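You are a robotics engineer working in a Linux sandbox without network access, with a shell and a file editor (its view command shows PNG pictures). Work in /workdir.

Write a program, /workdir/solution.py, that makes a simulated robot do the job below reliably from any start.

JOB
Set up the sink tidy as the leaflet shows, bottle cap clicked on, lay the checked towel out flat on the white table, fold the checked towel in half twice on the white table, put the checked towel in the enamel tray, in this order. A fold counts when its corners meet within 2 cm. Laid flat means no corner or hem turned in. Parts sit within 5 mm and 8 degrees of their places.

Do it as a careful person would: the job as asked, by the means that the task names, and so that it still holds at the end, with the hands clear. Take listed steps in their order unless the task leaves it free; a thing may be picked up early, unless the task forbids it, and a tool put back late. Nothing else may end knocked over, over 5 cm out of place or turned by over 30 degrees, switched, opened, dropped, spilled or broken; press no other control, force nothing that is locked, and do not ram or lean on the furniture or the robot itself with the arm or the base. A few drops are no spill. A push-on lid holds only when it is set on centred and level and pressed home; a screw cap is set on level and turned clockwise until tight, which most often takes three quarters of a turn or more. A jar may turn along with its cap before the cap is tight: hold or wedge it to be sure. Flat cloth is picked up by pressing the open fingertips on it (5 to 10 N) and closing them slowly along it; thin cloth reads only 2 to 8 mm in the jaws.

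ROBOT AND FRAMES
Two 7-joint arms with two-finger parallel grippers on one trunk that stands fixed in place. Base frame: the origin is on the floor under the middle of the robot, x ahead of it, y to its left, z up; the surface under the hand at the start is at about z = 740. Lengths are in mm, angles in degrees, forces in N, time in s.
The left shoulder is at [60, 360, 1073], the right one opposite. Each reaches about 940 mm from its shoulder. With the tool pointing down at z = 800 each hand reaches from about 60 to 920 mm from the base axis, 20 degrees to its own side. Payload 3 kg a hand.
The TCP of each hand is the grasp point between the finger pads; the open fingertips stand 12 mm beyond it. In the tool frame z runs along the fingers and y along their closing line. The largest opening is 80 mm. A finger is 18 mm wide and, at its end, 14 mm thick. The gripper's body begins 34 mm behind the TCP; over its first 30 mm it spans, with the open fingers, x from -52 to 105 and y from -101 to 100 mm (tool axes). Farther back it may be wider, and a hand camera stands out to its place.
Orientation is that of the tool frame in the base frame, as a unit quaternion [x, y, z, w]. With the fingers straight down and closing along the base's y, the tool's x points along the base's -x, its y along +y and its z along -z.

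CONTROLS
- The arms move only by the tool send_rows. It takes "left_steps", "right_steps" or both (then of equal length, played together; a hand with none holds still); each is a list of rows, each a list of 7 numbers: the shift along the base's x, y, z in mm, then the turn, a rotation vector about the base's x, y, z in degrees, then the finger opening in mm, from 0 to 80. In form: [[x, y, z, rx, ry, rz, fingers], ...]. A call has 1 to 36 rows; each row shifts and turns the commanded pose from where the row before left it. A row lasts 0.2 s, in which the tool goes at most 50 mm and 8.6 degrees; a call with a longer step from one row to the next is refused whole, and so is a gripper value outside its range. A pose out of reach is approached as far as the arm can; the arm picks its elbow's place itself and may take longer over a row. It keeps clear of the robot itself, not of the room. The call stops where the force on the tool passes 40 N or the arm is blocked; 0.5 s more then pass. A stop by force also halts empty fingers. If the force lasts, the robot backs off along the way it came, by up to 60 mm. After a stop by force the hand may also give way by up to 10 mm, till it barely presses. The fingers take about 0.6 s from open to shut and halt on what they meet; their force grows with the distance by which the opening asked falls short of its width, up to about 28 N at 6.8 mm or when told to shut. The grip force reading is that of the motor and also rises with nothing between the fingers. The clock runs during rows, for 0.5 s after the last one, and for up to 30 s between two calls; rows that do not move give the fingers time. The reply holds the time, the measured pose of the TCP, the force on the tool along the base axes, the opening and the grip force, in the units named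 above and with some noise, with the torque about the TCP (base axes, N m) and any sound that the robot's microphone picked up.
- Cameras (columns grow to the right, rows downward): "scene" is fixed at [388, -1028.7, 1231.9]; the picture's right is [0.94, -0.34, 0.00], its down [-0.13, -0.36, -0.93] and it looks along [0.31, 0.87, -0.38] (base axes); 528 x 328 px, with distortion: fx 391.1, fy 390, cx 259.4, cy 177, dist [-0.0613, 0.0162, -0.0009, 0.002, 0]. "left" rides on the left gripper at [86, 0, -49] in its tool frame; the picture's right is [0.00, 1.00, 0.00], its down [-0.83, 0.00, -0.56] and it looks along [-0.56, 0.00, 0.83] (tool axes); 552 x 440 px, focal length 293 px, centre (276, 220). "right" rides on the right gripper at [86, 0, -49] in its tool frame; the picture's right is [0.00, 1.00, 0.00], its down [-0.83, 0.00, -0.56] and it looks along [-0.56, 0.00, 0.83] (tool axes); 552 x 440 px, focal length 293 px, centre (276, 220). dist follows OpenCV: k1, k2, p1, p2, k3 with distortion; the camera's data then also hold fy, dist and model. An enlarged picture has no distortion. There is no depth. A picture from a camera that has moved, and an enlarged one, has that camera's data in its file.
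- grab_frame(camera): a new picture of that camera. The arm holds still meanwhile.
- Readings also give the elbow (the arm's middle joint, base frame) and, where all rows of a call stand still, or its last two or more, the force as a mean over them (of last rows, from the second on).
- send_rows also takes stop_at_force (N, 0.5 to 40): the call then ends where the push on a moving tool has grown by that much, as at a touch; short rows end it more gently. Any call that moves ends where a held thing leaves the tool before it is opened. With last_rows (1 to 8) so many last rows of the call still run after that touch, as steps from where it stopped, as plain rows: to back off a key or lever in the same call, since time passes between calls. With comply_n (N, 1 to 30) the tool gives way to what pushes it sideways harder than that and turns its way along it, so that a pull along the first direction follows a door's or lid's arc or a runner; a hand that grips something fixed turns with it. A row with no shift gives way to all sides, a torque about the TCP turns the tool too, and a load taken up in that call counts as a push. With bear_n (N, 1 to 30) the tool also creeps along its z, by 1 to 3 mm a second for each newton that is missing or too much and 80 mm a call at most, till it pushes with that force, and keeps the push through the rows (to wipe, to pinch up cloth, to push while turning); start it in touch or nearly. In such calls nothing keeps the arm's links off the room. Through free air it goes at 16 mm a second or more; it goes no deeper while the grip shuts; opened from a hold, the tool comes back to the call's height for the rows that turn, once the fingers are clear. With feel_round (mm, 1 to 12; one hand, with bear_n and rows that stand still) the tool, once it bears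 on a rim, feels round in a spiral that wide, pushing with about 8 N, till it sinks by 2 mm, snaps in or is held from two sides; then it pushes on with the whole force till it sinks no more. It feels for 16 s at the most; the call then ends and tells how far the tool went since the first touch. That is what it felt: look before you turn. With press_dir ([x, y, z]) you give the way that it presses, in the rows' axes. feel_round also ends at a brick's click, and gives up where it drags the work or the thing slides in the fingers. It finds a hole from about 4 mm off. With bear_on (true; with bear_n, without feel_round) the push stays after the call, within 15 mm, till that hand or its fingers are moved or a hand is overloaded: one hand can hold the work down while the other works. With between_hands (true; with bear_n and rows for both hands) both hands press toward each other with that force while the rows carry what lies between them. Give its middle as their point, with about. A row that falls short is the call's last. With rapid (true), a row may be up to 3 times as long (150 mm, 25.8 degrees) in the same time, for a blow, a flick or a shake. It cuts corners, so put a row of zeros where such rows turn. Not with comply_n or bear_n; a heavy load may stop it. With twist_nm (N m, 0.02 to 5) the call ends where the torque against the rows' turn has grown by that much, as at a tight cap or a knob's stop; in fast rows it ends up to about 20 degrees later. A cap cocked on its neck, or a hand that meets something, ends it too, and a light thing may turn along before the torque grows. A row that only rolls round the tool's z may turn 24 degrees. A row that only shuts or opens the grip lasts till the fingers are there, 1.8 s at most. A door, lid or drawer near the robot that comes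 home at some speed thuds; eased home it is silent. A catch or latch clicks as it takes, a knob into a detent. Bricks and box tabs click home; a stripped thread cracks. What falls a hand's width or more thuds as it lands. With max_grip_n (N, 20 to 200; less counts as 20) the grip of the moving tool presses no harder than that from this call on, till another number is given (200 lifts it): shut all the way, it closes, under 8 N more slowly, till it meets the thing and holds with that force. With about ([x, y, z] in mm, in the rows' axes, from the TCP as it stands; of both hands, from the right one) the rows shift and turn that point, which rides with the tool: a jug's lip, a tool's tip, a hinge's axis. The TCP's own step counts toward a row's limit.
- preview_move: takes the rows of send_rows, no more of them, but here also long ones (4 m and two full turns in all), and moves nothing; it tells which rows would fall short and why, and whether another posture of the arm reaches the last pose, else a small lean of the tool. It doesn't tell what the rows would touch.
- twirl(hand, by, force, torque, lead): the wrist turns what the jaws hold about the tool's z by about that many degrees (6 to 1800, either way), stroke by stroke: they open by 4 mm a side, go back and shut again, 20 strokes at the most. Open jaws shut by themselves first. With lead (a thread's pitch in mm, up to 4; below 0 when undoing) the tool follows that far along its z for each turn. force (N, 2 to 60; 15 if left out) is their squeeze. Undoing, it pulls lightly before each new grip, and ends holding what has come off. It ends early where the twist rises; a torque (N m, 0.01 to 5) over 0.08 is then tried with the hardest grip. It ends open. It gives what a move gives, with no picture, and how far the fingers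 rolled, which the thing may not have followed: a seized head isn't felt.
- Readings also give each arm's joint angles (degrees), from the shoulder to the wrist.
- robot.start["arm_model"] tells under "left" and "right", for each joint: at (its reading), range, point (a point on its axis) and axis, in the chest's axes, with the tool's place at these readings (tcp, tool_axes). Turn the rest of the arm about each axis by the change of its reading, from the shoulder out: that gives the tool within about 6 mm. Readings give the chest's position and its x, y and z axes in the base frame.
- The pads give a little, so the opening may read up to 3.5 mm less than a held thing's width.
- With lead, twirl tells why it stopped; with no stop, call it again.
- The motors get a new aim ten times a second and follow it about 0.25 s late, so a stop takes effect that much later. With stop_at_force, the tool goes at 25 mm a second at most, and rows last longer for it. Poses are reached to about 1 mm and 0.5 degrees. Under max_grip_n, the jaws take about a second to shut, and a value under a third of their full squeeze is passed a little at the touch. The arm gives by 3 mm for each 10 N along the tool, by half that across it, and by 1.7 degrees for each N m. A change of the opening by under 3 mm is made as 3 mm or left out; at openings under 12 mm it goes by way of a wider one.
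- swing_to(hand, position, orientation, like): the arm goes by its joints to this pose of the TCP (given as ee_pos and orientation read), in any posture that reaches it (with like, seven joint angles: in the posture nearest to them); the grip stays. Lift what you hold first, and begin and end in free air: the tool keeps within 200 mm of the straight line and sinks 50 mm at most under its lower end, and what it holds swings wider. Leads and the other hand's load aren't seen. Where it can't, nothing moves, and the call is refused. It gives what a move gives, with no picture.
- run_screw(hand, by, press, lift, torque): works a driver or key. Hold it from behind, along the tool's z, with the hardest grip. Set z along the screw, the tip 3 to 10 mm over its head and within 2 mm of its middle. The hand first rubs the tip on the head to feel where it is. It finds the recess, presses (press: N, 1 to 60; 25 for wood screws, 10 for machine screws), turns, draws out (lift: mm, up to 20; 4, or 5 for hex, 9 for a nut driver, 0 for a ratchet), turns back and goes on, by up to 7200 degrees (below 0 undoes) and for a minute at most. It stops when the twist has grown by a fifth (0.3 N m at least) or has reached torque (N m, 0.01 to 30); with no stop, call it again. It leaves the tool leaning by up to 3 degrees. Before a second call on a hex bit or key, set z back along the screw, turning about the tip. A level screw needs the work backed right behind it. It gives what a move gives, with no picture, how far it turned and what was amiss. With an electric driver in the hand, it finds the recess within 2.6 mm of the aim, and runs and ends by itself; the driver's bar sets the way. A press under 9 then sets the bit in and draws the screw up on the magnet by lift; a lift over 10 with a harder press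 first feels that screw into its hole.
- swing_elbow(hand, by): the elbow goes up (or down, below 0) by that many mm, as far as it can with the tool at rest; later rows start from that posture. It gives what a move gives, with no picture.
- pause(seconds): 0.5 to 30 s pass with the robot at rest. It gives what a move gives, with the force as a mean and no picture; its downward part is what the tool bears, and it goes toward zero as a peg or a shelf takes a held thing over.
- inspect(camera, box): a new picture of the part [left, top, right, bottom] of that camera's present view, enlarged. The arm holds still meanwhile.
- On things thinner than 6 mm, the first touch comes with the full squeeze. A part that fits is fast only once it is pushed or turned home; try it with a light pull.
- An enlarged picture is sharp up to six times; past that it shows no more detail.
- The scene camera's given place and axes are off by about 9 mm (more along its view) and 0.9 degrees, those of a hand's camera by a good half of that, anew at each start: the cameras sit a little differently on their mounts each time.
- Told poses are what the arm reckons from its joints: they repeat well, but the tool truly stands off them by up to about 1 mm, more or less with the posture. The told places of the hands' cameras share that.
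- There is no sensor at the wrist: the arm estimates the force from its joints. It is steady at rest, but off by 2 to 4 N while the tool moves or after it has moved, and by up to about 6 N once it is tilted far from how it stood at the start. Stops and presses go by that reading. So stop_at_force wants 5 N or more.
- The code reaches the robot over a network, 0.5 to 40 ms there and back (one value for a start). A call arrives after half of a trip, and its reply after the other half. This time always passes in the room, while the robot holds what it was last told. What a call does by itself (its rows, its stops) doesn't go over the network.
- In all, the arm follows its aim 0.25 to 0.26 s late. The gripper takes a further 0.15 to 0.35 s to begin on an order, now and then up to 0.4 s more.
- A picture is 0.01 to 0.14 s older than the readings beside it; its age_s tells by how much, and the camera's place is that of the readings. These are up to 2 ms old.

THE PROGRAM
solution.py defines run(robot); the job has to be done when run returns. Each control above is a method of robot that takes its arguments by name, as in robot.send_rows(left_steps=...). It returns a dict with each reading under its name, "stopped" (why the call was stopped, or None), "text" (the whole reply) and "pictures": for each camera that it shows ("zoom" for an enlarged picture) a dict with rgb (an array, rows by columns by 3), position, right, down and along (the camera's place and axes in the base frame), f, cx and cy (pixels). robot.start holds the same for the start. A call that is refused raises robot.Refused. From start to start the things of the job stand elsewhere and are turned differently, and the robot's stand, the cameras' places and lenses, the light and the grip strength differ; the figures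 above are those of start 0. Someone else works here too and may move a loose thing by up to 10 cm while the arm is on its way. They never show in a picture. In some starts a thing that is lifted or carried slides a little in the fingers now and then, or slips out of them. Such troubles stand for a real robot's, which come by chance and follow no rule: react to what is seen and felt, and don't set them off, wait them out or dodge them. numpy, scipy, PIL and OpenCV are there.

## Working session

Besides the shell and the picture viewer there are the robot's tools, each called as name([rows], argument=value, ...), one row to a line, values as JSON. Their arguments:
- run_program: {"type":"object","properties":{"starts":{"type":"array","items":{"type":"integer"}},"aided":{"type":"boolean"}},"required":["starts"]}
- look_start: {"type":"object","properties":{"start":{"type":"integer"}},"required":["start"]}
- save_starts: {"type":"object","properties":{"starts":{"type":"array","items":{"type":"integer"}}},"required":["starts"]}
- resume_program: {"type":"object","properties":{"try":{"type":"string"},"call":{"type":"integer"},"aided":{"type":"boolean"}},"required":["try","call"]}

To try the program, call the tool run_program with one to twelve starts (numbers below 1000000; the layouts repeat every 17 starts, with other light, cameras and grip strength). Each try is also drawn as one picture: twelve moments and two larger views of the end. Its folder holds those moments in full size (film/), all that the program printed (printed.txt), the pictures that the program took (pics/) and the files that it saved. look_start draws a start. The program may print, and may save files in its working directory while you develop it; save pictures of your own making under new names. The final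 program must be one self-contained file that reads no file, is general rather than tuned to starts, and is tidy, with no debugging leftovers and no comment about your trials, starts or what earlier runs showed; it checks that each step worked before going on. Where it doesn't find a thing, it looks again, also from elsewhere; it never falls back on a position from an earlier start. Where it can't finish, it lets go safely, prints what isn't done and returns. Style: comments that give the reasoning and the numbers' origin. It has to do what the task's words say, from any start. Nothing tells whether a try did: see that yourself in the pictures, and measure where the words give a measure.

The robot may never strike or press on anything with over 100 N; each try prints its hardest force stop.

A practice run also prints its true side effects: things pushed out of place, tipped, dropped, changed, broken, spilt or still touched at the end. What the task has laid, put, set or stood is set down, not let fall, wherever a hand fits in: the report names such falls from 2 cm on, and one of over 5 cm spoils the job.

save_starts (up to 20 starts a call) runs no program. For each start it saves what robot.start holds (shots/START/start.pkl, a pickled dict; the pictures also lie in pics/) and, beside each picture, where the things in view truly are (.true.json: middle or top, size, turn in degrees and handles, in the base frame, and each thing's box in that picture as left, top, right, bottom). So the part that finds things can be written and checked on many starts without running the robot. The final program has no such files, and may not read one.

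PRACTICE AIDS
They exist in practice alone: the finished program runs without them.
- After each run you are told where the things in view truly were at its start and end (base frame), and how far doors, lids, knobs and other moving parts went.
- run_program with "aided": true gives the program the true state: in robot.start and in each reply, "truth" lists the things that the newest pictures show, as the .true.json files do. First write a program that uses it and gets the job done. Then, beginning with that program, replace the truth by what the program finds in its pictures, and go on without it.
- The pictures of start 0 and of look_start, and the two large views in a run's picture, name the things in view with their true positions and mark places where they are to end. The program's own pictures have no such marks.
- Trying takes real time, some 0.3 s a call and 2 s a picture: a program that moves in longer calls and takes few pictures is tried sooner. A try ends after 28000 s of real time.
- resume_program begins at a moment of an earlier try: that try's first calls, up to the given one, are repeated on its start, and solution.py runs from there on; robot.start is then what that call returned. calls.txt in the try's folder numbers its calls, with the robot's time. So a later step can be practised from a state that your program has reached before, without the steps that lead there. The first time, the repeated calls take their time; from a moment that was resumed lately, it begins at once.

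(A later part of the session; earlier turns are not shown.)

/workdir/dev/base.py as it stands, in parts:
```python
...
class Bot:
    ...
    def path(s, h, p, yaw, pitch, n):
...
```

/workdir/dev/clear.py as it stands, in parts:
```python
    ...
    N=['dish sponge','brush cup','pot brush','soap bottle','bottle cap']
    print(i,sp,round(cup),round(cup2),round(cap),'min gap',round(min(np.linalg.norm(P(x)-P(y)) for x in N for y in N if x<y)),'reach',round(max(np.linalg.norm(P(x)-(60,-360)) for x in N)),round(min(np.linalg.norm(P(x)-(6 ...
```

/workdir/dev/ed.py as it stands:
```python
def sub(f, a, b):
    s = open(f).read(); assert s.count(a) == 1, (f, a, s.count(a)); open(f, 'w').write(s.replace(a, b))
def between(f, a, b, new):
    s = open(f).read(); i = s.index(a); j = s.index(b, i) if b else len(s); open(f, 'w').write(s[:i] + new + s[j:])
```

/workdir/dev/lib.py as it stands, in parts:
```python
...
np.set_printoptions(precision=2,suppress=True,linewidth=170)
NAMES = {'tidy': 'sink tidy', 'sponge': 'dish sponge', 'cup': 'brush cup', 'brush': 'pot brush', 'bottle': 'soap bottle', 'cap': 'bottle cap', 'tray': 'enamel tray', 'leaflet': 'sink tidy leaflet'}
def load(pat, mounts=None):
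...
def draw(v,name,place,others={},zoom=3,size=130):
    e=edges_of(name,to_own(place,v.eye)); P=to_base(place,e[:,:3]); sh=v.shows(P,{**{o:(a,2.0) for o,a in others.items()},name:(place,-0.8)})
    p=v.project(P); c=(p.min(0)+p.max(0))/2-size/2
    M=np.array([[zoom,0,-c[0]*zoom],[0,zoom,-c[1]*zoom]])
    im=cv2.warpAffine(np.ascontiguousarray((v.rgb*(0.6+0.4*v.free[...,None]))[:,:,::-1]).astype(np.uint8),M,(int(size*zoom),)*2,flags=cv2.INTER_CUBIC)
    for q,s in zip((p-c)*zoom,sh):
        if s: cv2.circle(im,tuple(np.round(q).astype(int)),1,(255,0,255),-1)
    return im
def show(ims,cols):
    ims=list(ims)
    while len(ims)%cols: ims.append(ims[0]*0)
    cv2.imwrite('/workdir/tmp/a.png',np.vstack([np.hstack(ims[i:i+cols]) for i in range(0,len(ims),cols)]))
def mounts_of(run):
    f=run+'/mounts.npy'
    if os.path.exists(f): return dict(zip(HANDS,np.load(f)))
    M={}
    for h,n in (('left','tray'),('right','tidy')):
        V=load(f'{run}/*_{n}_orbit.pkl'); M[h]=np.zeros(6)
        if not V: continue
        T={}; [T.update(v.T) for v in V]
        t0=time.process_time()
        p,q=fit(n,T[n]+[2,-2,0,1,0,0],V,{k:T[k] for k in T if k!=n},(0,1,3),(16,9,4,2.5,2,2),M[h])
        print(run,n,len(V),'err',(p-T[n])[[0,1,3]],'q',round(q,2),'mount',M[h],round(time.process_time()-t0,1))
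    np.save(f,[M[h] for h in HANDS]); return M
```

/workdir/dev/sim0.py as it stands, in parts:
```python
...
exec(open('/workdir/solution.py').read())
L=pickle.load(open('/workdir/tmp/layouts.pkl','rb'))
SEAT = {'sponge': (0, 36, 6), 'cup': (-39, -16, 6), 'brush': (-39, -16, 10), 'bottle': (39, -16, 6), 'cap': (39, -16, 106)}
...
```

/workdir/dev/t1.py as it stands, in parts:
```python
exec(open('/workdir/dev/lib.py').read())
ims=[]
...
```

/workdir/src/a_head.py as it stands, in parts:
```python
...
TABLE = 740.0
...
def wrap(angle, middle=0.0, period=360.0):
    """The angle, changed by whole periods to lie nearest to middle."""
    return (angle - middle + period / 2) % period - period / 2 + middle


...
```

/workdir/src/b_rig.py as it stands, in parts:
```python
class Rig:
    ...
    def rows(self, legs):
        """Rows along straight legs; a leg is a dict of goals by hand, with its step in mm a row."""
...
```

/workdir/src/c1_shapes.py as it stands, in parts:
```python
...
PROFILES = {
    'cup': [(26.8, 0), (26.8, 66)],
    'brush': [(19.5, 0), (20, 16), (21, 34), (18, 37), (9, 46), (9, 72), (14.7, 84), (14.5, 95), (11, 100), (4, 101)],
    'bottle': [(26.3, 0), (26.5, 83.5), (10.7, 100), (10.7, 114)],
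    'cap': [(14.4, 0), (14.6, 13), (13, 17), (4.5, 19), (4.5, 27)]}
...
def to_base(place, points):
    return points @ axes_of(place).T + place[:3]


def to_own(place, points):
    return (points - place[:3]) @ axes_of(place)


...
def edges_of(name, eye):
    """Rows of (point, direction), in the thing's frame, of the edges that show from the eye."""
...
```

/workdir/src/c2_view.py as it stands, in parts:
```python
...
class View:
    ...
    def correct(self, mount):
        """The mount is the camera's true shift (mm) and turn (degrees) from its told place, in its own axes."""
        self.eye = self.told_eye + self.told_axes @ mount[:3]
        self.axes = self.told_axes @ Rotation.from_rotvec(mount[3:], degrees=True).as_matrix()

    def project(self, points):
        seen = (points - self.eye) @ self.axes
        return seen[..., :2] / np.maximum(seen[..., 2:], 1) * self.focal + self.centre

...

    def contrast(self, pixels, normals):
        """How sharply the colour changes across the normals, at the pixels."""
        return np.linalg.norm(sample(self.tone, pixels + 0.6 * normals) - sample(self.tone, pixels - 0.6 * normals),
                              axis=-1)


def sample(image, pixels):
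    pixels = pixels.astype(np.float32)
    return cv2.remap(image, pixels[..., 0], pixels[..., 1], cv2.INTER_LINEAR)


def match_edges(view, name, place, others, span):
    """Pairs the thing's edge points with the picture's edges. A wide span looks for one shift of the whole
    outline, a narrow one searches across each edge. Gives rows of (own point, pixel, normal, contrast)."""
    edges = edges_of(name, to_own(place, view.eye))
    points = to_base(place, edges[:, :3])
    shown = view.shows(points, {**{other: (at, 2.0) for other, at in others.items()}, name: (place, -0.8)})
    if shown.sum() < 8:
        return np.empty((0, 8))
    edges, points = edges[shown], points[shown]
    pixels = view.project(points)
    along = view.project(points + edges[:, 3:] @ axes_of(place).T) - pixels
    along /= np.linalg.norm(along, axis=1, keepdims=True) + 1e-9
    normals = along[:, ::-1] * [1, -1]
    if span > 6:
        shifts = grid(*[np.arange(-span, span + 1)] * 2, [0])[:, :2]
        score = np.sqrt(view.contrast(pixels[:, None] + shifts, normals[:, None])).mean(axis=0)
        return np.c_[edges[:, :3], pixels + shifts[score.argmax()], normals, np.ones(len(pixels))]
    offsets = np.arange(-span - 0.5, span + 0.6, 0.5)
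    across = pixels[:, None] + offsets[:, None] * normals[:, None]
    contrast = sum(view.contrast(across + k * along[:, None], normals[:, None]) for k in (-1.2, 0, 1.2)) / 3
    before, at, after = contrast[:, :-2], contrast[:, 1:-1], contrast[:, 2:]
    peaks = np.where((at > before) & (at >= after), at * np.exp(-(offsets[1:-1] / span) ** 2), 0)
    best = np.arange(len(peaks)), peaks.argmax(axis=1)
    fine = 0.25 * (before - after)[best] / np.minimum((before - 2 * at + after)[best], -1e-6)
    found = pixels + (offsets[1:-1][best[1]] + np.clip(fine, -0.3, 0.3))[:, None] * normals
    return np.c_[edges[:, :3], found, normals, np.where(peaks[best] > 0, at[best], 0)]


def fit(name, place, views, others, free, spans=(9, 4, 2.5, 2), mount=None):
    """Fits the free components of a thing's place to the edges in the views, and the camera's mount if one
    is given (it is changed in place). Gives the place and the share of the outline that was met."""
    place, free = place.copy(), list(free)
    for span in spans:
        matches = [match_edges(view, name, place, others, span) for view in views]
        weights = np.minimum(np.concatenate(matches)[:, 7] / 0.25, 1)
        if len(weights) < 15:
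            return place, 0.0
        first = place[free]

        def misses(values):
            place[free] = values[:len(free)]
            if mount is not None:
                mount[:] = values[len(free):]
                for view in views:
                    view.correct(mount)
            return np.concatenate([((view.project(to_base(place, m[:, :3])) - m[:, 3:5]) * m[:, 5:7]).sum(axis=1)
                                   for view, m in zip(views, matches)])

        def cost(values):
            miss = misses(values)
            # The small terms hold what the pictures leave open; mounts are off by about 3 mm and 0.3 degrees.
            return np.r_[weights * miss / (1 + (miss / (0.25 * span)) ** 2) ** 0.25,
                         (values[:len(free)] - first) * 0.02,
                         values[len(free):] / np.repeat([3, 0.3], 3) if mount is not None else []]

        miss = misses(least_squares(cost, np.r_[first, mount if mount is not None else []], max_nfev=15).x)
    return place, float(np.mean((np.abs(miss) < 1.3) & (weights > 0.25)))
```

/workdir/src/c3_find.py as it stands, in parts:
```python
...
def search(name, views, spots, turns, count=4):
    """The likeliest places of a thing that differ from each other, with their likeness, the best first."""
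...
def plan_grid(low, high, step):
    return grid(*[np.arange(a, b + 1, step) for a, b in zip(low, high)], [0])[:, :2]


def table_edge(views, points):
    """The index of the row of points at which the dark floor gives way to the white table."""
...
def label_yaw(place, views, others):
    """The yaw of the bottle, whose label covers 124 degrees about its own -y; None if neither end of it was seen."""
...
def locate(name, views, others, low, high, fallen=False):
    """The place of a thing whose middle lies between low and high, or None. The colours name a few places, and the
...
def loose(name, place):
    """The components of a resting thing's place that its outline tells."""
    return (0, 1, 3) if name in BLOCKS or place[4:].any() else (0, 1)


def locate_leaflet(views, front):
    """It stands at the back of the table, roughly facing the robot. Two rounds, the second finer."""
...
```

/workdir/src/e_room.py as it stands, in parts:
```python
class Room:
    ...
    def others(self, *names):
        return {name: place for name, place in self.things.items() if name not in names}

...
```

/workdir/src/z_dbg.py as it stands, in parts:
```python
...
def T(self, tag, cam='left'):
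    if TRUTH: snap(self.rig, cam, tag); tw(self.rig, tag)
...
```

```bash
cd /workdir; python3 - <<'E'
import glob,json,collections
c=collections.Counter()
for f in glob.glob('runs/05[01]_*/pics/000_*.json')+glob.glob('runs/019_*/pics/000_*.json'):
    if 'true' in f: continue
    d=json.load(open(f)); c[(f.split('_')[-1],tuple(sorted(d)),round(d.get('f',0)),d.get('cx') if 'scene' not in f else 0)]+=1
for k,v in sorted(c.items()):
    if 'scene' not in k[0]: print(k,v)
E
python3 - <<'E'
exec(open('/workdir/dev/ed.py').read())
between('/workdir/src/c2_view.py', "def fit(name", None, '''def fit_together(things, free, views, spans, mount=None):
    """Fits the free components of the things' places to the edges in the views, and the camera's mount if one is
    given (it is changed in place). Gives the places and, by name, the share of the outline that was met."""
    things = {name: place.copy() for name, place in things.items()}
    slots = [(name, k) for name in free for k in free[name]]
    for span in spans:
        matches = [(name, view, match_edges(view, name, things, span)) for name in free for view in views]
        weights = np.minimum(np.concatenate([rows[:, 7] for _, _, rows in matches]) / 0.25, 1)
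        if len(weights) < 15:
            return things, dict.fromkeys(free, 0.0)
        first = np.array([things[name][k] for name, k in slots])

        def misses(values):
            for (name, k), value in zip(slots, values):
                things[name][k] = value
            if mount is not None:
                mount[:] = values[len(slots):]
                for view in views:
                    view.correct(mount)
            return np.concatenate([((view.project(to_base(things[name], rows[:, :3])) - rows[:, 3:5]) * rows[:, 5:7])
                                   .sum(axis=1) for name, view, rows in matches])

        def cost(values):
            miss = misses(values)
            # The small terms hold what the pictures leave open; mounts are off by about 3 mm and 0.3 degrees.
            return np.r_[weights * miss / (1 + (miss / (0.25 * span)) ** 2) ** 0.25,
                         (values[:len(slots)] - first) * 0.02,
                         values[len(slots):] / np.repeat([3, 0.3], 3) if mount is not None else []]

        miss = misses(least_squares(cost, np.r_[first, mount if mount is not None else []], max_nfev=15).x)
    met = (np.abs(miss) < 1.3) & (weights > 0.25)
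    owner = np.concatenate([[name] * len(rows) for name, _, rows in matches])
    return things, {name: met[owner == name].sum() / max((owner == name).sum(), 15) for name in free}


def fit(name, place, views, others, free, spans=(9, 4, 2.5, 2), mount=None):
    things, met = fit_together({**others, name: place}, {name: free}, views, spans, mount)
    return things[name], met[name]
''')
sub('/workdir/src/c2_view.py','def match_edges(view, name, place, others, span):','def match_edges(view, name, things, span):')
sub('/workdir/src/c2_view.py',"    edges = edges_of(name, to_own(place, view.eye))\n","    place = things[name]\n    edges = edges_of(name, to_own(place, view.eye))\n")
sub('/workdir/src/c2_view.py',"{**{other: (at, 2.0) for other, at in others.items()}, name: (place, -0.8)}","{other: (at, -0.8 if other == name else 2) for other, at in things.items()}")
E
cat > tmp/t.py <<'E'
exec(open('/workdir/dev/lib.py').read())
L=pickle.load(open('/workdir/tmp/layouts.pkl','rb'))
LOG=[]
def log(*a): LOG.append(' '.join(map(str,a)))
def edge_x(V,ys):
    xs=np.arange(150,560,1.5); return xs[table_edge(V,np.dstack([*np.meshgrid(xs,ys,indexing='ij'),np.full((len(xs),len(ys)),TABLE)]))]
def calib(name,R,O,K,low,high):
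    best=None
    turns=np.array([(y,0,0) for y in range(0,180,10)],float)
    g,like=search(name,R,plan_grid(low,high,10),turns,1)[0]
    for flip in (0,180) if name=='tidy' else (0,):
        m=np.zeros(6); [v.correct(m) for v in O]
        p,q=fit(name,g+[0,0,0,flip,0,0],O,K,(0,1,3),(16,9,4,2.5,2),m)
        if best is None or q>best[0]: best=q,p,m
    q,p,m=best; [v.correct(m) for v in R+O]
    p,q2=fit(name,p,R+O,K,(0,1,3),(9,4,2.5,2,2),m); log(name,round(like,2),q,q2,m)
    return p,m
for r in sorted(glob.glob(sys.argv[1])):
    LOG.clear(); t0=time.process_time()
    S=load(r+'/*_survey.pkl'); R=[v for v in S if v.hand=='right']; Lf=[v for v in S if v.hand=='left']
    O=load(r+'/*_tidy_orbit.pkl'); LO=load(r+'/*_tray_orbit.pkl'); T={}; [T.update(v.T) for v in S+O]
    F=L[int(r.split('start')[1])%17]['F']
    front=edge_x(R,np.arange(-480,-100,20))
    ys=np.arange(-750,-400,1.5); side=ys[table_edge(R,np.dstack([*np.meshgrid(ys,front+np.arange(20,400,20),indexing='ij')[::-1],np.full((len(ys),19),TABLE)]))]
    K={}; K['leaflet']=locate_leaflet(R,front)
    low,high=(front+15,side+15),(K['leaflet'][0]+30,0)
    K['tidy'],m=calib('tidy',R,O,dict(K),low,high)
    for n in ('bottle','sponge','brush','cap','cup'):
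        p=locate(n,R+O,dict(K),low,high)
        if p is not None: K[n]=p
    K,met=fit_together(K,{n:loose(n,K[n]) for n in K if n!='leaflet'},R+O,(3,2),m)
    y=label_yaw(K['bottle'],R+O,{k:K[k] for k in K if k!='bottle'})
    K['tray'],ml=calib('tray',Lf,LO,{},(front+100,200),(front+600,750)); 
    np.save(r+'/mounts.npy',[ml,m])
    e=lambda n: np.r_[(K[n]-T[n])[:2],wrap(K[n][3]-T[n][3],0,180 if n=='tray' else 360) if n not in PROFILES else []].round(1).tolist() if n in K else None
    print(r[9:],'F',edge_x(R,np.arange(-480,-100,20))-F,edge_x(Lf,np.arange(0,400,20))-F,*[f'{n[:3]}{e(n)}'.replace(' ','') for n in T],'label',y and wrap(y-T['bottle'][3]),round(time.process_time()-t0,1))
    if len(sys.argv)>2: print('\n'.join(l for l in LOG if l[0]!=' '))
E
python3 tmp/t.py 'runs/051_*' v
```

```text
('left.json', ('age_s', 'along', 'cx', 'cy', 'down', 'f', 'position', 'right'), 293, 276.0) 36
('right.json', ('age_s', 'along', 'cx', 'cy', 'down', 'f', 'position', 'right'), 293, 276.0) 36
start17 F -4.0 -4.0 tid[0.4,0.1,0.2] spo[1.4,-0.0,0.7] cup[0.0,1.4] bru[0.2,-1.0] bot[1.1,-0.8] cap[-0.0,1.1] tra[1.5,-0.4,0.5] lea[2.8,2.7,0.0] label 0.0 8.1
tidy 0.91 0.9853896103896104 0.9842863378437363 [-2.83 -3.16 -1.97 -0.41  0.11  0.13]
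tray 0.85 0.9030837004405287 0.945823927765237 [-5.15 -0.53 -0.74 -0.32 -0.33  0.2 ]
start18 F -5.0 -8.0 tid[-0.3,1.1,-0.5] spo[1.6,2.4,-1.3] cup[-0.7,2.9] bru[-0.9,0.9] bot[1.0,0.9] cap[0.4,1.6] tra[-2.3,-1.2,0.6] lea[10.3,5.7,2.0] label -1.0 7.9
tidy 0.73 0.987012987012987 0.9905853458862055 [-2.27 -2.05 11.78  0.46 -0.15 -0.02]
tray 0.71 0.6153846153846154 0.7316017316017316 [-7.23  1.63 -3.    0.31 -0.13 -0.36]
start19 F -3.5 13.0 tid[0.2,-0.4,0.1] spo[1.3,-1.2,0.4] cup[-0.2,-1.3] bru[0.5,-0.7] bot[1.1,-0.1] cap[-0.4,-0.6] tra[2.3,-1.9,-0.1] lea[5.5,4.0,0.0] label -1.0 7.9
tidy 0.72 0.9886363636363636 0.9874188311688312 [-4.47 -4.91 -4.95  0.01  0.28  0.19]
tray 0.83 0.6494382022471911 0.5710982658959538 [-5.58 12.49  0.34 -0.27  0.99  0.83]
start20 F -5.0 -5.0 tid[-0.4,0.0,0.2] spo[0.2,-0.5,2.1] cup[-1.1,-0.4] bru[0.2,-0.2] bot[-0.8,0.1] cap[-1.0,-0.1] tra[0.2,-0.7,-0.0] lea[-0.6,-4.0,1.0] label -1.0 9.0
tidy 0.92 0.9545454545454546 0.9683944374209861 [ 2.19 -3.15  4.28 -0.73  0.05 -0.1 ]
tray 0.95 0.5210643015521065 0.8882978723404256 [ 1.64  0.34 -9.02 -0.15 -0.16 -0.07]
start21 F -3.5 -6.5 tid[0.9,0.4,0.5] spo[2.9,2.1,7.2] cup[0.7,1.5] bru[1.0,-0.0] bot[1.7,0.6] cap[1.5,0.9] tra[-0.8,-1.6,0.2] lea[-2.4,0.6,1.0] label -1.0 8.7
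tidy 0.9 0.989448051948052 0.9845402766476811 [-2.69  1.38  1.49 -0.38  0.32  0.23]
tray 0.81 0.9956236323851203 0.9737130339539978 [-2.96 -1.43  4.15  0.12 -0.63  0.32]
start22 F -5.5 -4.0 tid[0.3,0.4,-0.5] spo[0.2,1.0,-2.2] cup[-1.1,2.1] bru[-0.6,1.5] bot[0.1,0.8] cap[-1.4,0.7] tra[0.7,0.1,-0.2] lea[-0.1,3.0,-1.0] label None 8.8
tidy 0.84 0.9805194805194806 0.9730171708912511 [-2.35 -0.17  2.44 -0.29  0.01 -0.46]
tray 0.73 0.9956803455723542 0.9835706462212487 [-9.65  2.82  0.74 -0.42 -0.59  0.47]
start23 F -5.0 -5.0 tid[-0.1,1.1,-0.0] spo[-0.4,2.4,0.8] cup[-1.8,1.9] bru[-2.3,1.6] bot[-0.8,1.3] cap[-1.9,1.5] tra[-0.7,0.2,0.1] lea[-0.0,1.0,0.0] label 0.0 8.8
tidy 0.91 0.987012987012987 0.986117136659436 [ 1.41  0.59 -3.51  0.01 -0.17 -0.49]
tray 0.95 0.912472647702407 0.9498364231188658 [  0.2   -2.5  -16.27  -0.33   0.14  -0.3 ]
start24 F -6.0 -6.0 tid[-1.1,0.3,-0.2] spo[-0.1,0.1,-0.4] cup[-0.8,1.2] bru[-1.0,-0.2] bot[-0.9,0.5] cap[-0.1,-0.2] tra[-0.5,-1.4,0.5] lea[-3.2,-4.7,1.0] label 4.0 9.2
tidy 0.79 0.9756493506493507 0.9742695159180114 [ 1.89 -2.16 -8.51 -0.61  0.13  0.12]
tray 0.8 0.8930957683741648 0.9782135076252724 [ 1.03  1.24 -2.47  0.19  0.18  0.92]
start25 F -6.5 -5.0 tid[-0.0,-0.5,-0.0] spo[-2.1,-1.0,-0.6] cup[1.3,0.2] bru[-0.8,1.0] bot[2.0,-2.1] cap[0.1,1.2] tra[0.7,0.3,-0.4] lea[-0.7,-3.3,0.0] label -6.0 8.8
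tidy 0.76 0.9448051948051948 0.9135954135954136 [ 1.96  0.85 -0.57 -0.14  0.39  0.11]
tray 0.78 0.9744680851063829 0.9305263157894736 [ 3.26  1.08 -2.43  0.27  0.59  0.12]
start26 F -4.0 -5.5 tid[-0.4,-0.5,0.1] spo[0.8,-1.6,0.6] cup[-0.9,-0.4] bru[-0.4,-1.1] bot[-0.3,-1.1] cap[-0.4,-1.8] tra[-0.4,-1.4,-0.2] lea[-2.0,7.7,1.0] label -1.0 8.5
tidy 0.71 0.9813311688311688 0.9882305194805194 [-2.35  1.09  0.17  0.09 -0.68  0.07]
tray 0.91 0.8945147679324894 0.9288702928870293 [ 3.23 -2.49 -7.62  0.29 -0.42 -0.18]
start27 F -5.5 -5.5 tid[-0.5,-0.1,-0.1] spo[0.5,0.4,0.1] cup[1.6,1.5] bru[0.8,-0.5] bot[0.1,-0.7] cap[0.4,-0.3] tra[0.3,-1.3,0.2] label -1.0 9.0
tidy 0.79 0.9545454545454546 0.9707792207792207 [ 2.48  1.72 -8.64 -0.6  -0.33  0.19]
tray 0.84 0.9422222222222222 0.9293598233995585 [ 1.97  0.68 -1.22 -0.15  0.11  0.13]
start28 F -6.0 -4.5 tid[0.2,0.6,0.1] spo[0.8,2.8,0.2] cup[-0.1,0.8] bru[-0.1,-0.1] bot[-1.1,0.3] cap[0.6,0.3] tra[1.2,-0.8,-0.4] lea[2.3,-7.3,0.0] label 0.0 8.4
tidy 0.8 0.9821428571428571 0.9744329896907217 [ 2.87 -0.52 -3.46 -0.09  0.37 -0.69]
tray 0.87 0.8859060402684564 0.9432314410480349 [-3.26  1.45 -2.05 -0.08 -0.08  0.3 ]
```

```bash
cd /workdir; cat > tmp/t.py <<'E'
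exec(open('/workdir/dev/lib.py').read())
ims=[]
for r in ('runs/051_start19','runs/051_start18','runs/051_start21'):
    for v in load(r+'/*_tray_orbit.pkl',mounts_of(r)): ims.append(draw(v,'tray',v.T['tray'],zoom=1.1,size=420))
show(ims,4)
E
python3 tmp/t.py
```

```text
(no output)
```

View /workdir/tmp/a.png

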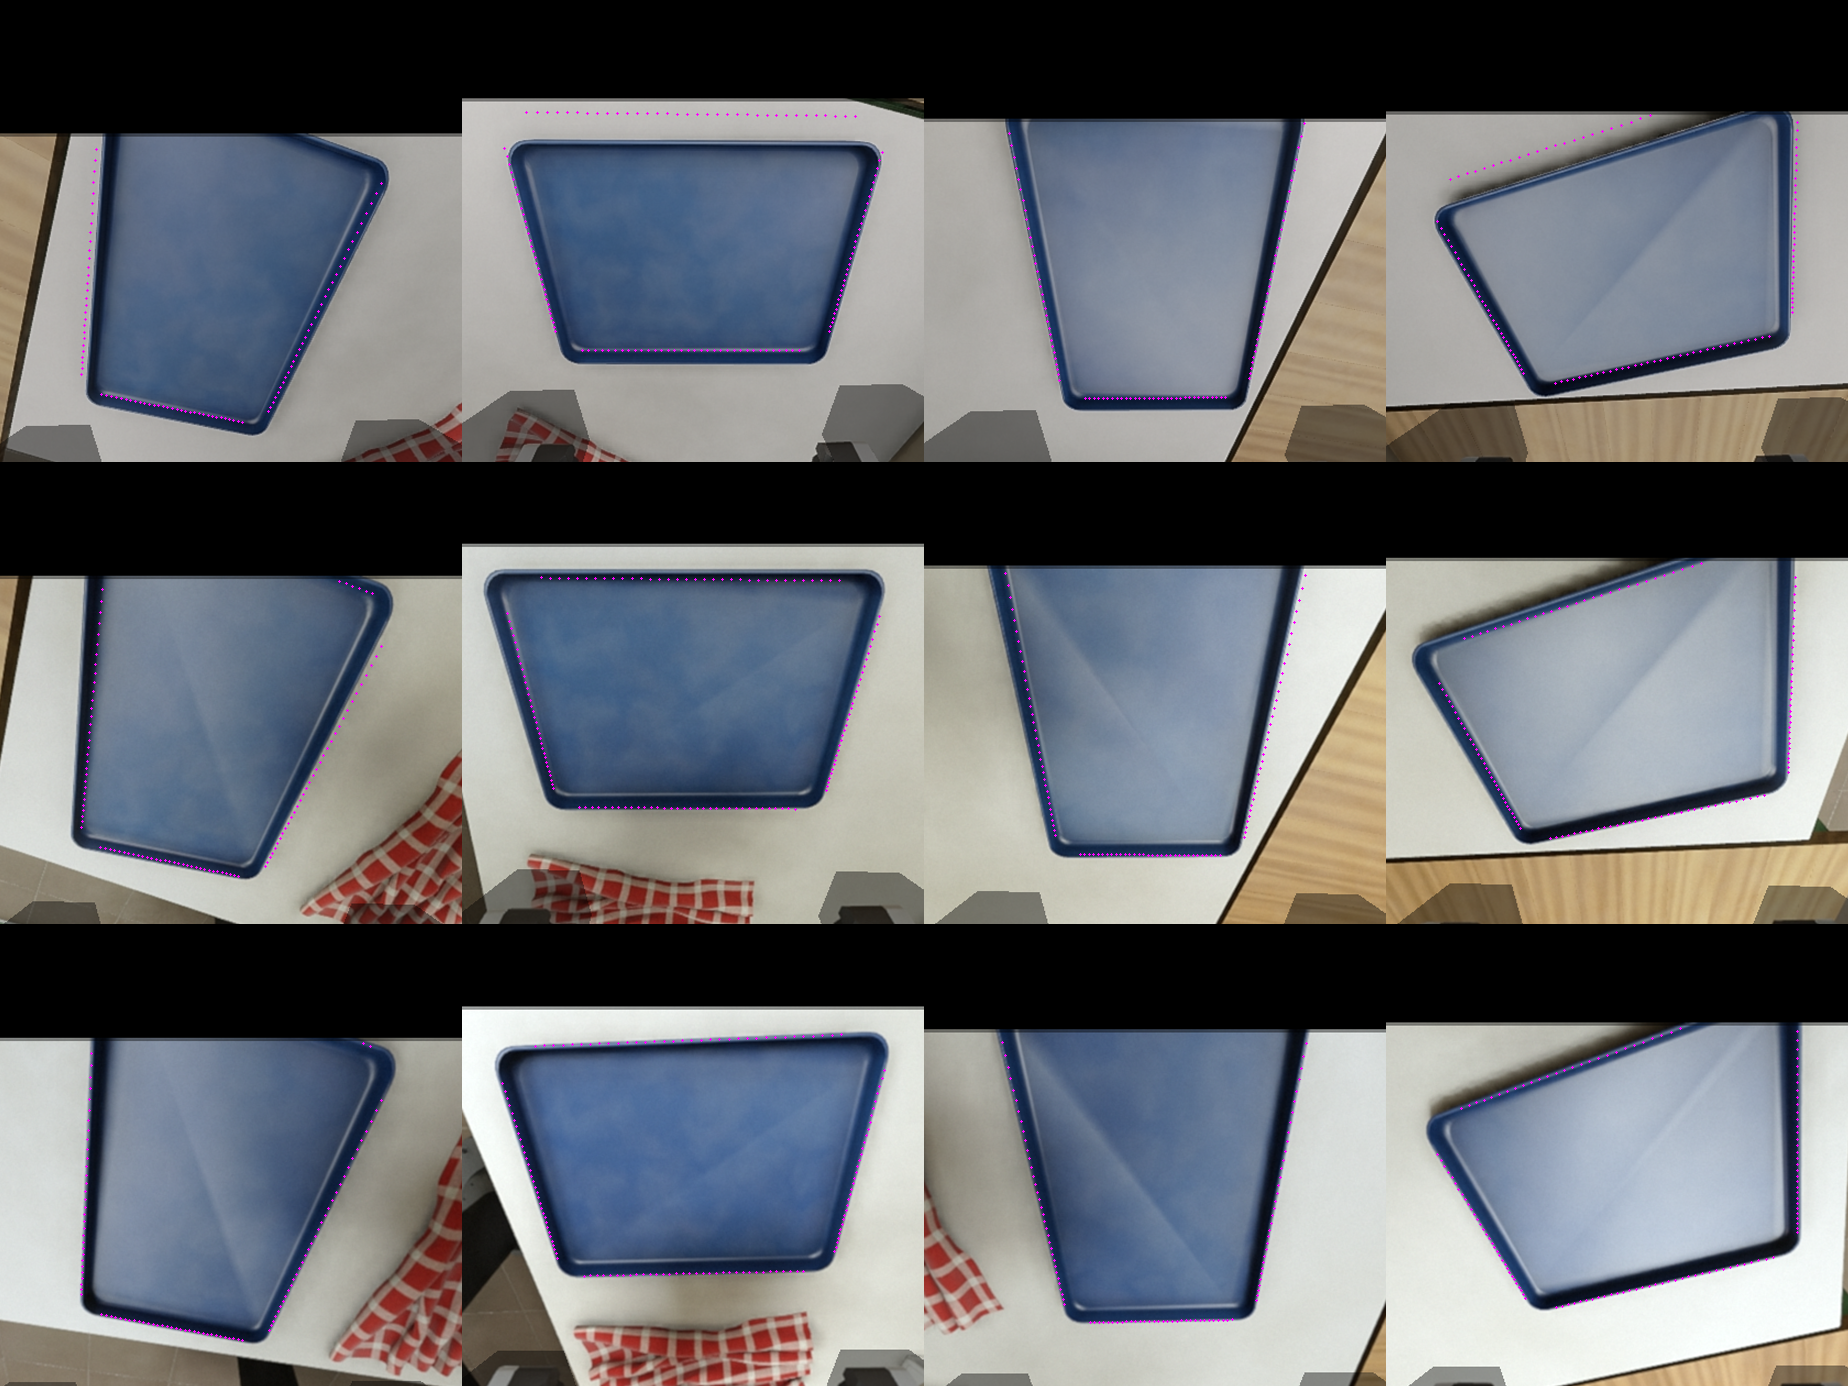

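```bash
cd /workdir; python3 - <<'E'
exec(open('/workdir/dev/ed.py').read())
f='/workdir/src/c2_view.py'
between(f,"    def contrast(","def sample(",'''    def contrast(self, pixels, normals, brighter):
        """How sharply the colour changes across the normals; with brighter, only a change to a lighter one counts."""
        change = sample(self.tone, pixels + 0.6 * normals) - sample(self.tone, pixels - 0.6 * normals)
        return np.linalg.norm(np.maximum(change, 0) if brighter else change, axis=-1)


''')
sub(f,"    normals = along[:, ::-1] * [1, -1]\n","""    normals = along[:, ::-1] * [1, -1]
    normals *= np.sign(((pixels - view.project(place[:3])) * normals).sum(axis=1, keepdims=True) + 1e-9)
    brighter = name == 'tray'  # its dark wall has an inner edge as sharp as the outer one
""")
sub(f,"shifts, normals[:, None]))","shifts, normals[:, None], brighter))")
sub(f,"normals[:, None]) for k in (-1.2, 0, 1.2)) / 3","normals[:, None], brighter)\n                   for k in (-1.2, 0, 1.2)) / 3")
E
cat > tmp/t.py <<'E'
exec(open('/workdir/dev/lib.py').read())
L=pickle.load(open('/workdir/tmp/layouts.pkl','rb'))
def edge_x(V,ys):
    xs=np.arange(150,560,1.5); return xs[table_edge(V,np.dstack([*np.meshgrid(xs,ys,indexing='ij'),np.full((len(xs),len(ys)),TABLE)]))]
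for r in sorted(glob.glob('runs/051_*'))+['runs/050_start13']:
    S=load(r+'/*_survey.pkl'); R=[v for v in S if v.hand=='left']; O=load(r+'/*_tray_orbit.pkl'); T=O[0].T
    F=L[int(r.split('start')[1])%17]['F']
    turns=np.array([(y,0,0) for y in range(0,180,10)],float)
    g,like=search('tray',R,plan_grid((F+100,200),(F+600,750),10),turns,1)[0]
    m=np.zeros(6)
    p,q=fit('tray',g,O,{},(0,1,3),(16,9,4,2.5,2),m); m1=m.copy(); [v.correct(m) for v in R]
    p,q2=fit('tray',p,R+O,{},(0,1,3),(9,4,2.5,2,2),m)
    print(r[9:],round(q,2),round(q2,2),m1,m,(p-T['tray'])[:2],edge_x(R,np.arange(0,400,20))-F)
    if '051' in r: a=np.load(r+'/mounts.npy'); a[0]=m; np.save(r+'/mounts.npy',a)
E
python3 tmp/t.py
```

```text
start17 0.88 0.9 [-3.19 -0.88 -0.24 -0.36 -0.47 -0.23] [-6.18 -0.77 -1.81 -0.3  -0.22  0.15] [1.17 0.2 ] -4.0
start18 0.95 0.93 [-3.34 -2.42  4.89 -0.18  0.26  0.26] [-0.66 -2.57  4.9  -0.22 -0.19  0.35] [0.49 0.58] -6.5
start19 0.9 0.93 [-1.27  3.83 -8.24  0.67  0.3   0.24] [-0.91 -0.67 -9.83  0.02  0.27  0.47] [ 0.75 -1.14] -5.0
start20 0.93 0.87 [ 0.1   2.88 -4.93  0.11  0.04  0.03] [ 2.68  0.05 -6.21 -0.24 -0.3  -0.1 ] [-0.94 -1.08] -5.0
start21 0.95 0.89 [-4.06 -3.54  2.95 -0.17 -0.33 -0.13] [-3.42 -1.53  3.4   0.14 -0.56  0.29] [-0.88 -1.19] -6.5
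start22 1.0 0.96 [-9.92  3.6   0.51 -0.32 -0.38 -0.01] [-9.93  2.91  0.87 -0.41 -0.53  0.44] [0.73 0.18] -4.0
start23 0.95 0.89 [  0.69  -3.66 -13.46  -0.47  -0.01  -0.01] [  1.22  -4.46 -14.13  -0.57  -0.01  -0.36] [-1.21 -1.12] -3.5
start24 0.86 0.9 [-0.58 -0.26 -1.62 -0.04  0.53  0.39] [ 0.38  2.08 -3.68  0.32  0.32  0.81] [-0.7  -0.63] -6.0
start25 0.93 0.95 [ 6.06 -3.28 -3.05 -0.31  0.25  0.02] [ 3.02  0.33 -3.27  0.21  0.62  0.06] [0.71 0.88] -5.0
start26 0.9 0.87 [ 0.6  -0.87 -4.01  0.39 -0.12 -0.11] [ 3.07 -2.61 -7.84  0.29 -0.39 -0.19] [-0.4  -1.26] -5.5
start27 0.95 0.93 [ 0.13  0.14 -2.36 -0.21  0.34  0.22] [ 0.97  1.45 -2.04 -0.02  0.22  0.16] [-0.06 -0.69] -5.5
start28 0.97 0.96 [-3.07 -0.86 -2.9  -0.38  0.02  0.09] [-4.    2.5  -2.99  0.09 -0.    0.36] [ 0.69 -0.16] -4.5
start13 0.95 0.86 [ 3.02  5.58 -8.17 -0.09  0.1  -0.  ] [ 2.48  4.8  -9.47 -0.11  0.31 -0.39] [ 0.11 -1.15] 260.5
```

```bash
cd /workdir; cat > tmp/t.py <<'E'
exec(open('/workdir/dev/lib.py').read())
for r in sorted(glob.glob('runs/01[4-9]_*')+glob.glob('runs/04[4-9]_*')+glob.glob('runs/05*')):
    last={}; prev=None
    for f in sorted(glob.glob(r+'/*.pkl'))[:(54 if '/01' in r else 11)]:
        d=pickle.load(open(f,'rb'))
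        if 'truth' not in d or 'state' not in d: continue
        tag=os.path.basename(f)[4:-4]
        for t in d['truth'] or []:
            if 'centre' not in t: continue
            n=t['name']; c=np.array(t['centre'][:2])
            if n in last and np.linalg.norm(c-last[n][0])>12 and not any(k in tag for k in ('over','_in','done','shut','drawn','nearer','spread','slid','hung')) and not (n=='enamel tray' and tag=='pleated'):
                s=d['state']; p=prev['state']
                print(r[5:],n,tag,(c-last[n][0]).round(),round(t.get('yaw',0)-last[n][1]),'t',round(p['time_s']),round(s['time_s']),'hand before',np.subtract(p['right_ee_pos'],[*last[n][0],740]).round(),'after',np.subtract(s['right_ee_pos'],[*last[n][0],740]).round())
            last[n]=c,t.get('yaw',0)
        prev=d
E
python3 tmp/t.py | head -40
```

```text
014_start0 checked towel pass [-44. 104.] 0 t 20 57 hand before [156. -76. 139.] after [ -95. -499.  310.]
014_start0 enamel tray corner [ -2. 183.] 0 t 57 60 hand before [-132. -873.  310.] after [-216. -532.  140.]
014_start10 checked towel pleated [-44.   0.] 0 t 16 39 hand before [-227. -408.  309.] after [-227. -408.  310.]
014_start10 checked towel pass [ 22. 163.] 0 t 43 95 hand before [167. -90. 141.] after [-183. -407.  308.]
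014_start10 enamel tray corner [  0. 230.] 0 t 95 99 hand before [-239. -770.  308.] after [-169. -464.  140.]
014_start13 checked towel pass [-80. 158.] 0 t 20 60 hand before [ 111. -136.  139.] after [ -82. -459.  308.]
014_start13 checked towel fold1 [-46.  12.] 0 t 60 93 hand before [  -2. -617.  308.] after [  -1. -617.  309.]
014_start13 checked towel fold [ -1. 119.] 0 t 93 113 hand before [  45. -629.  309.] after [  45. -629.  309.]
014_start13 enamel tray fold [  2. 292.] 0 t 93 113 hand before [-112. -784.  309.] after [-112. -784.  309.]
014_start3 checked towel pleated [-65.  -4.] 0 t 17 39 hand before [-251. -422.  308.] after [-251. -422.  308.]
014_start6 checked towel pass [-33.  96.] 0 t 19 58 hand before [ 140. -108.  138.] after [ -48. -538.  310.]
014_start6 enamel tray corner [  0. 224.] 0 t 58 62 hand before [ -27. -842.  310.] after [-157. -465.  140.]
014_start9 checked towel pass [-66. 149.] 0 t 19 57 hand before [  80. -156.  139.] after [-115. -444.  309.]
014_start9 checked towel fold1 [-41.  13.] 0 t 57 90 hand before [ -49. -593.  309.] after [ -48. -594.  311.]
014_start9 checked towel fold2 [19.  7.] 0 t 90 125 hand before [  -7. -607.  311.] after [  -7. -607.  310.]
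015_start0 checked towel pass [-43. 134.] 0 t 20 63 hand before [157. -76. 140.] after [ -94. -499.  310.]
015_start12 checked towel pass [-80. 111.] 0 t 22 67 hand before [  91. -150.  140.] after [-184. -468.  310.]
015_start13 checked towel pass [-79. 192.] 0 t 20 63 hand before [ 111. -136.  139.] after [ -82. -458.  310.]
015_start16 checked towel pass [ -4. 223.] 0 t 20 63 hand before [164. -67. 140.] after [ -65. -462.  311.]
015_start16 checked towel after [  8. -16.] 0 t 63 296 hand before [ -61. -685.  311.] after [ -63. -685.  310.]
015_start5 checked towel pass [-65. 162.] 0 t 19 66 hand before [ 109. -133.  139.] after [-118. -496.  309.]
015_start6 checked towel pass [-33. 125.] 0 t 20 66 hand before [ 141. -108.  139.] after [ -50. -538.  309.]
015_start6 checked towel after [-20. -13.] 0 t 66 337 hand before [ -16. -663.  309.] after [ -16. -662.  310.]
015_start7 checked towel pass [-31. 164.] 0 t 23 57 hand before [ 112. -135.  141.] after [-130. -412.  310.]
015_start9 checked towel pass [-66. 180.] 0 t 20 60 hand before [  79. -155.  139.] after [-114. -444.  309.]
015_start9 checked towel after [ -7. -15.] 0 t 60 308 hand before [ -48. -624.  309.] after [ -49. -626.  310.]
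018_start0 checked towel across60_14 [  2. -15.] 0 t 364 380 hand before [ -68. -102.   56.] after [ 51. -89.  52.]
044_start7 checked towel placed [   4. -148.] 0 t 224 234 hand before [ -20. -552.  320.] after [ -20. -552.  320.]
044_start7 brush cup stroked [  7. -21.] 15 t 262 264 hand before [-27. 211.  24.] after [-26. 122.  24.]
```

```bash
cd /workdir; cat > tmp/t.py <<'E'
exec(open('/workdir/dev/lib.py').read())
L=pickle.load(open('/workdir/tmp/layouts.pkl','rb'))
for r in sorted(glob.glob('runs/01[7-9]_*')):
    last={}; prev=None
    for f in sorted(glob.glob(r+'/*.pkl'))[:60]:
        d=pickle.load(open(f,'rb'))
        if 'truth' not in d or 'state' not in d: continue
        tag=os.path.basename(f)[4:-4]
        for t in d['truth'] or []:
            if 'centre' not in t or 'towel' in t['name']: continue
            n=t['name']; c=np.array(t['centre'][:2])
            if n in last and np.linalg.norm(c-last[n][0])>4 and not any(k in tag for k in ('_over','_in','done','slid','touch')):
                s=d['state']; p=prev['state']
                print(r[5:],n,tag,(c-last[n][0]).round(),round(t.get('yaw',0)-last[n][1]),'t',round(p['time_s']),round(s['time_s']),'hand before',np.subtract(p['right_ee_pos'],[*last[n][0],740]).round(),'after',np.subtract(s['right_ee_pos'],[*last[n][0],740]).round())
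            last[n]=c,t.get('yaw',0)
        prev=d
E
python3 tmp/t.py | head -30; grep -c "plan" runs/01[79]_*/log.txt | tr '\n' ' '; grep -B1 -A3 "plan sponge" runs/019_start3/log.txt | head; python3 - <<'E'
import pickle,glob
for f in sorted(glob.glob('/workdir/runs/019_start3/0[01]*.pkl'))[:15]:
    d=pickle.load(open(f,'rb')); print(f[-22:],[(t['centre'],t['yaw']) for t in d['truth'] if t['name']=='dish sponge'],d['state']['right_ee_pos'])
E
```

```text
017_start5 dish sponge sponge_shut [4. 1.] -10 t 39 40 hand before [-1. -1. 54.] after [-1. -1. 56.]
019_start12 dish sponge sponge_shut [ 3. -3.] 0 t 38 39 hand before [ 0.  0. 53.] after [-0.  1. 55.]
019_start9 dish sponge sponge_shut [-7. -3.] 20 t 39 40 hand before [  0. -22.  54.] after [  0. -22.  54.]
runs/017_start0/log.txt:5 runs/017_start10/log.txt:5 runs/017_start13/log.txt:5 runs/017_start14/log.txt:5 runs/017_start2/log.txt:6 runs/017_start5/log.txt:5 runs/019_start1/log.txt:5 runs/019_start11/log.txt:5 runs/019_start12/log.txt:5 runs/019_start13/log.txt:5 runs/019_start15/log.txt:5 runs/019_start16/log.txt:5 runs/019_start3/log.txt:6 runs/019_start4/log.txt:5 runs/019_start6/log.txt:5 runs/019_start7/log.txt:5 runs/019_start8/log.txt:5 runs/019_start9/log.txt:6    unwind right [34.0, 42.0, -32.0, 82.0, 24.0, 63.0, 63.0] [11.0, 37.0, 0.0, 82.0, 0.0, 60.0, 75.0] [11.0, 38.0, -0.0, 83.0, 0.0, 60.0, 75.0] [-0.3, -0.4, 0.5, -0.1, 0.0, 0.3]
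  plan sponge [ 754. -210.  794.  -50.  -12.    0.] [ 525. -225.  800.    0.  -12.    0.] [16.  14.4 22. ]
  plan sponge [ 754. -210.  794.  -50.  -12.    0.] [ 525. -225.  800.    0.  -12.    0.] [16.  14.4 22. ]
[39] sponge gripped: r p=[754.0, -210.1, 794.2] F=[1.4, -2.0, -0.1] w=14.8
[42] over: r p=[524.6, -225.4, 835.4] F=[1.5, -0.9, 0.0] w=19.3
   error [-222.    2.] 50 z -41.0
_start3/001_survey.pkl [([768.0, -227.0, 769.0], 130.0)] [519.5, -339.8, 1119.3]
_start3/002_survey.pkl [([768.0, -227.0, 769.0], 130.0)] [519.5, -339.8, 1119.3]
_start3/003_survey.pkl [([768.0, -227.0, 769.0], 130.0)] [679.7, -339.9, 1099.3]
_start3/004_survey.pkl [([768.0, -227.0, 769.0], 130.0)] [679.7, -339.9, 1099.3]
rt3/005_tidy_orbit.pkl [([768.0, -227.0, 769.0], 130.0)] [545.3, -185.5, 945.3]
rt3/006_tidy_orbit.pkl [([768.0, -227.0, 769.0], 130.0)] [542.8, -189.8, 945.2]
rt3/007_tidy_orbit.pkl [([768.0, -227.0, 769.0], 130.0)] [547.2, -192.2, 945.8]
rt3/008_tidy_orbit.pkl [([768.0, -227.0, 769.0], 130.0)] [549.1, -188.0, 945.2]
3/009_sponge_orbit.pkl [([768.0, -227.0, 769.0], 130.0)] [766.9, -226.7, 943.7]
3/010_sponge_orbit.pkl [([768.0, -227.0, 769.0], 130.0)] [767.3, -226.9, 944.1]
3/011_sponge_orbit.pkl [([768.0, -227.0, 769.0], 130.0)] [767.7, -227.4, 944.8]
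3/012_sponge_hover.pkl [([768.0, -227.0, 769.0], 130.0)] [753.7, -210.3, 863.4]
t3/013_sponge_open.pkl [([768.0, -227.0, 769.0], 130.0)] [754.0, -210.1, 793.8]
t3/014_sponge_shut.pkl [([768.0, -227.0, 769.0], 130.0)] [754.0, -210.1, 794.2]
t3/015_sponge_over.pkl [([769.0, -227.0, 769.0], 130.0)] [524.6, -225.4, 835.4]
```

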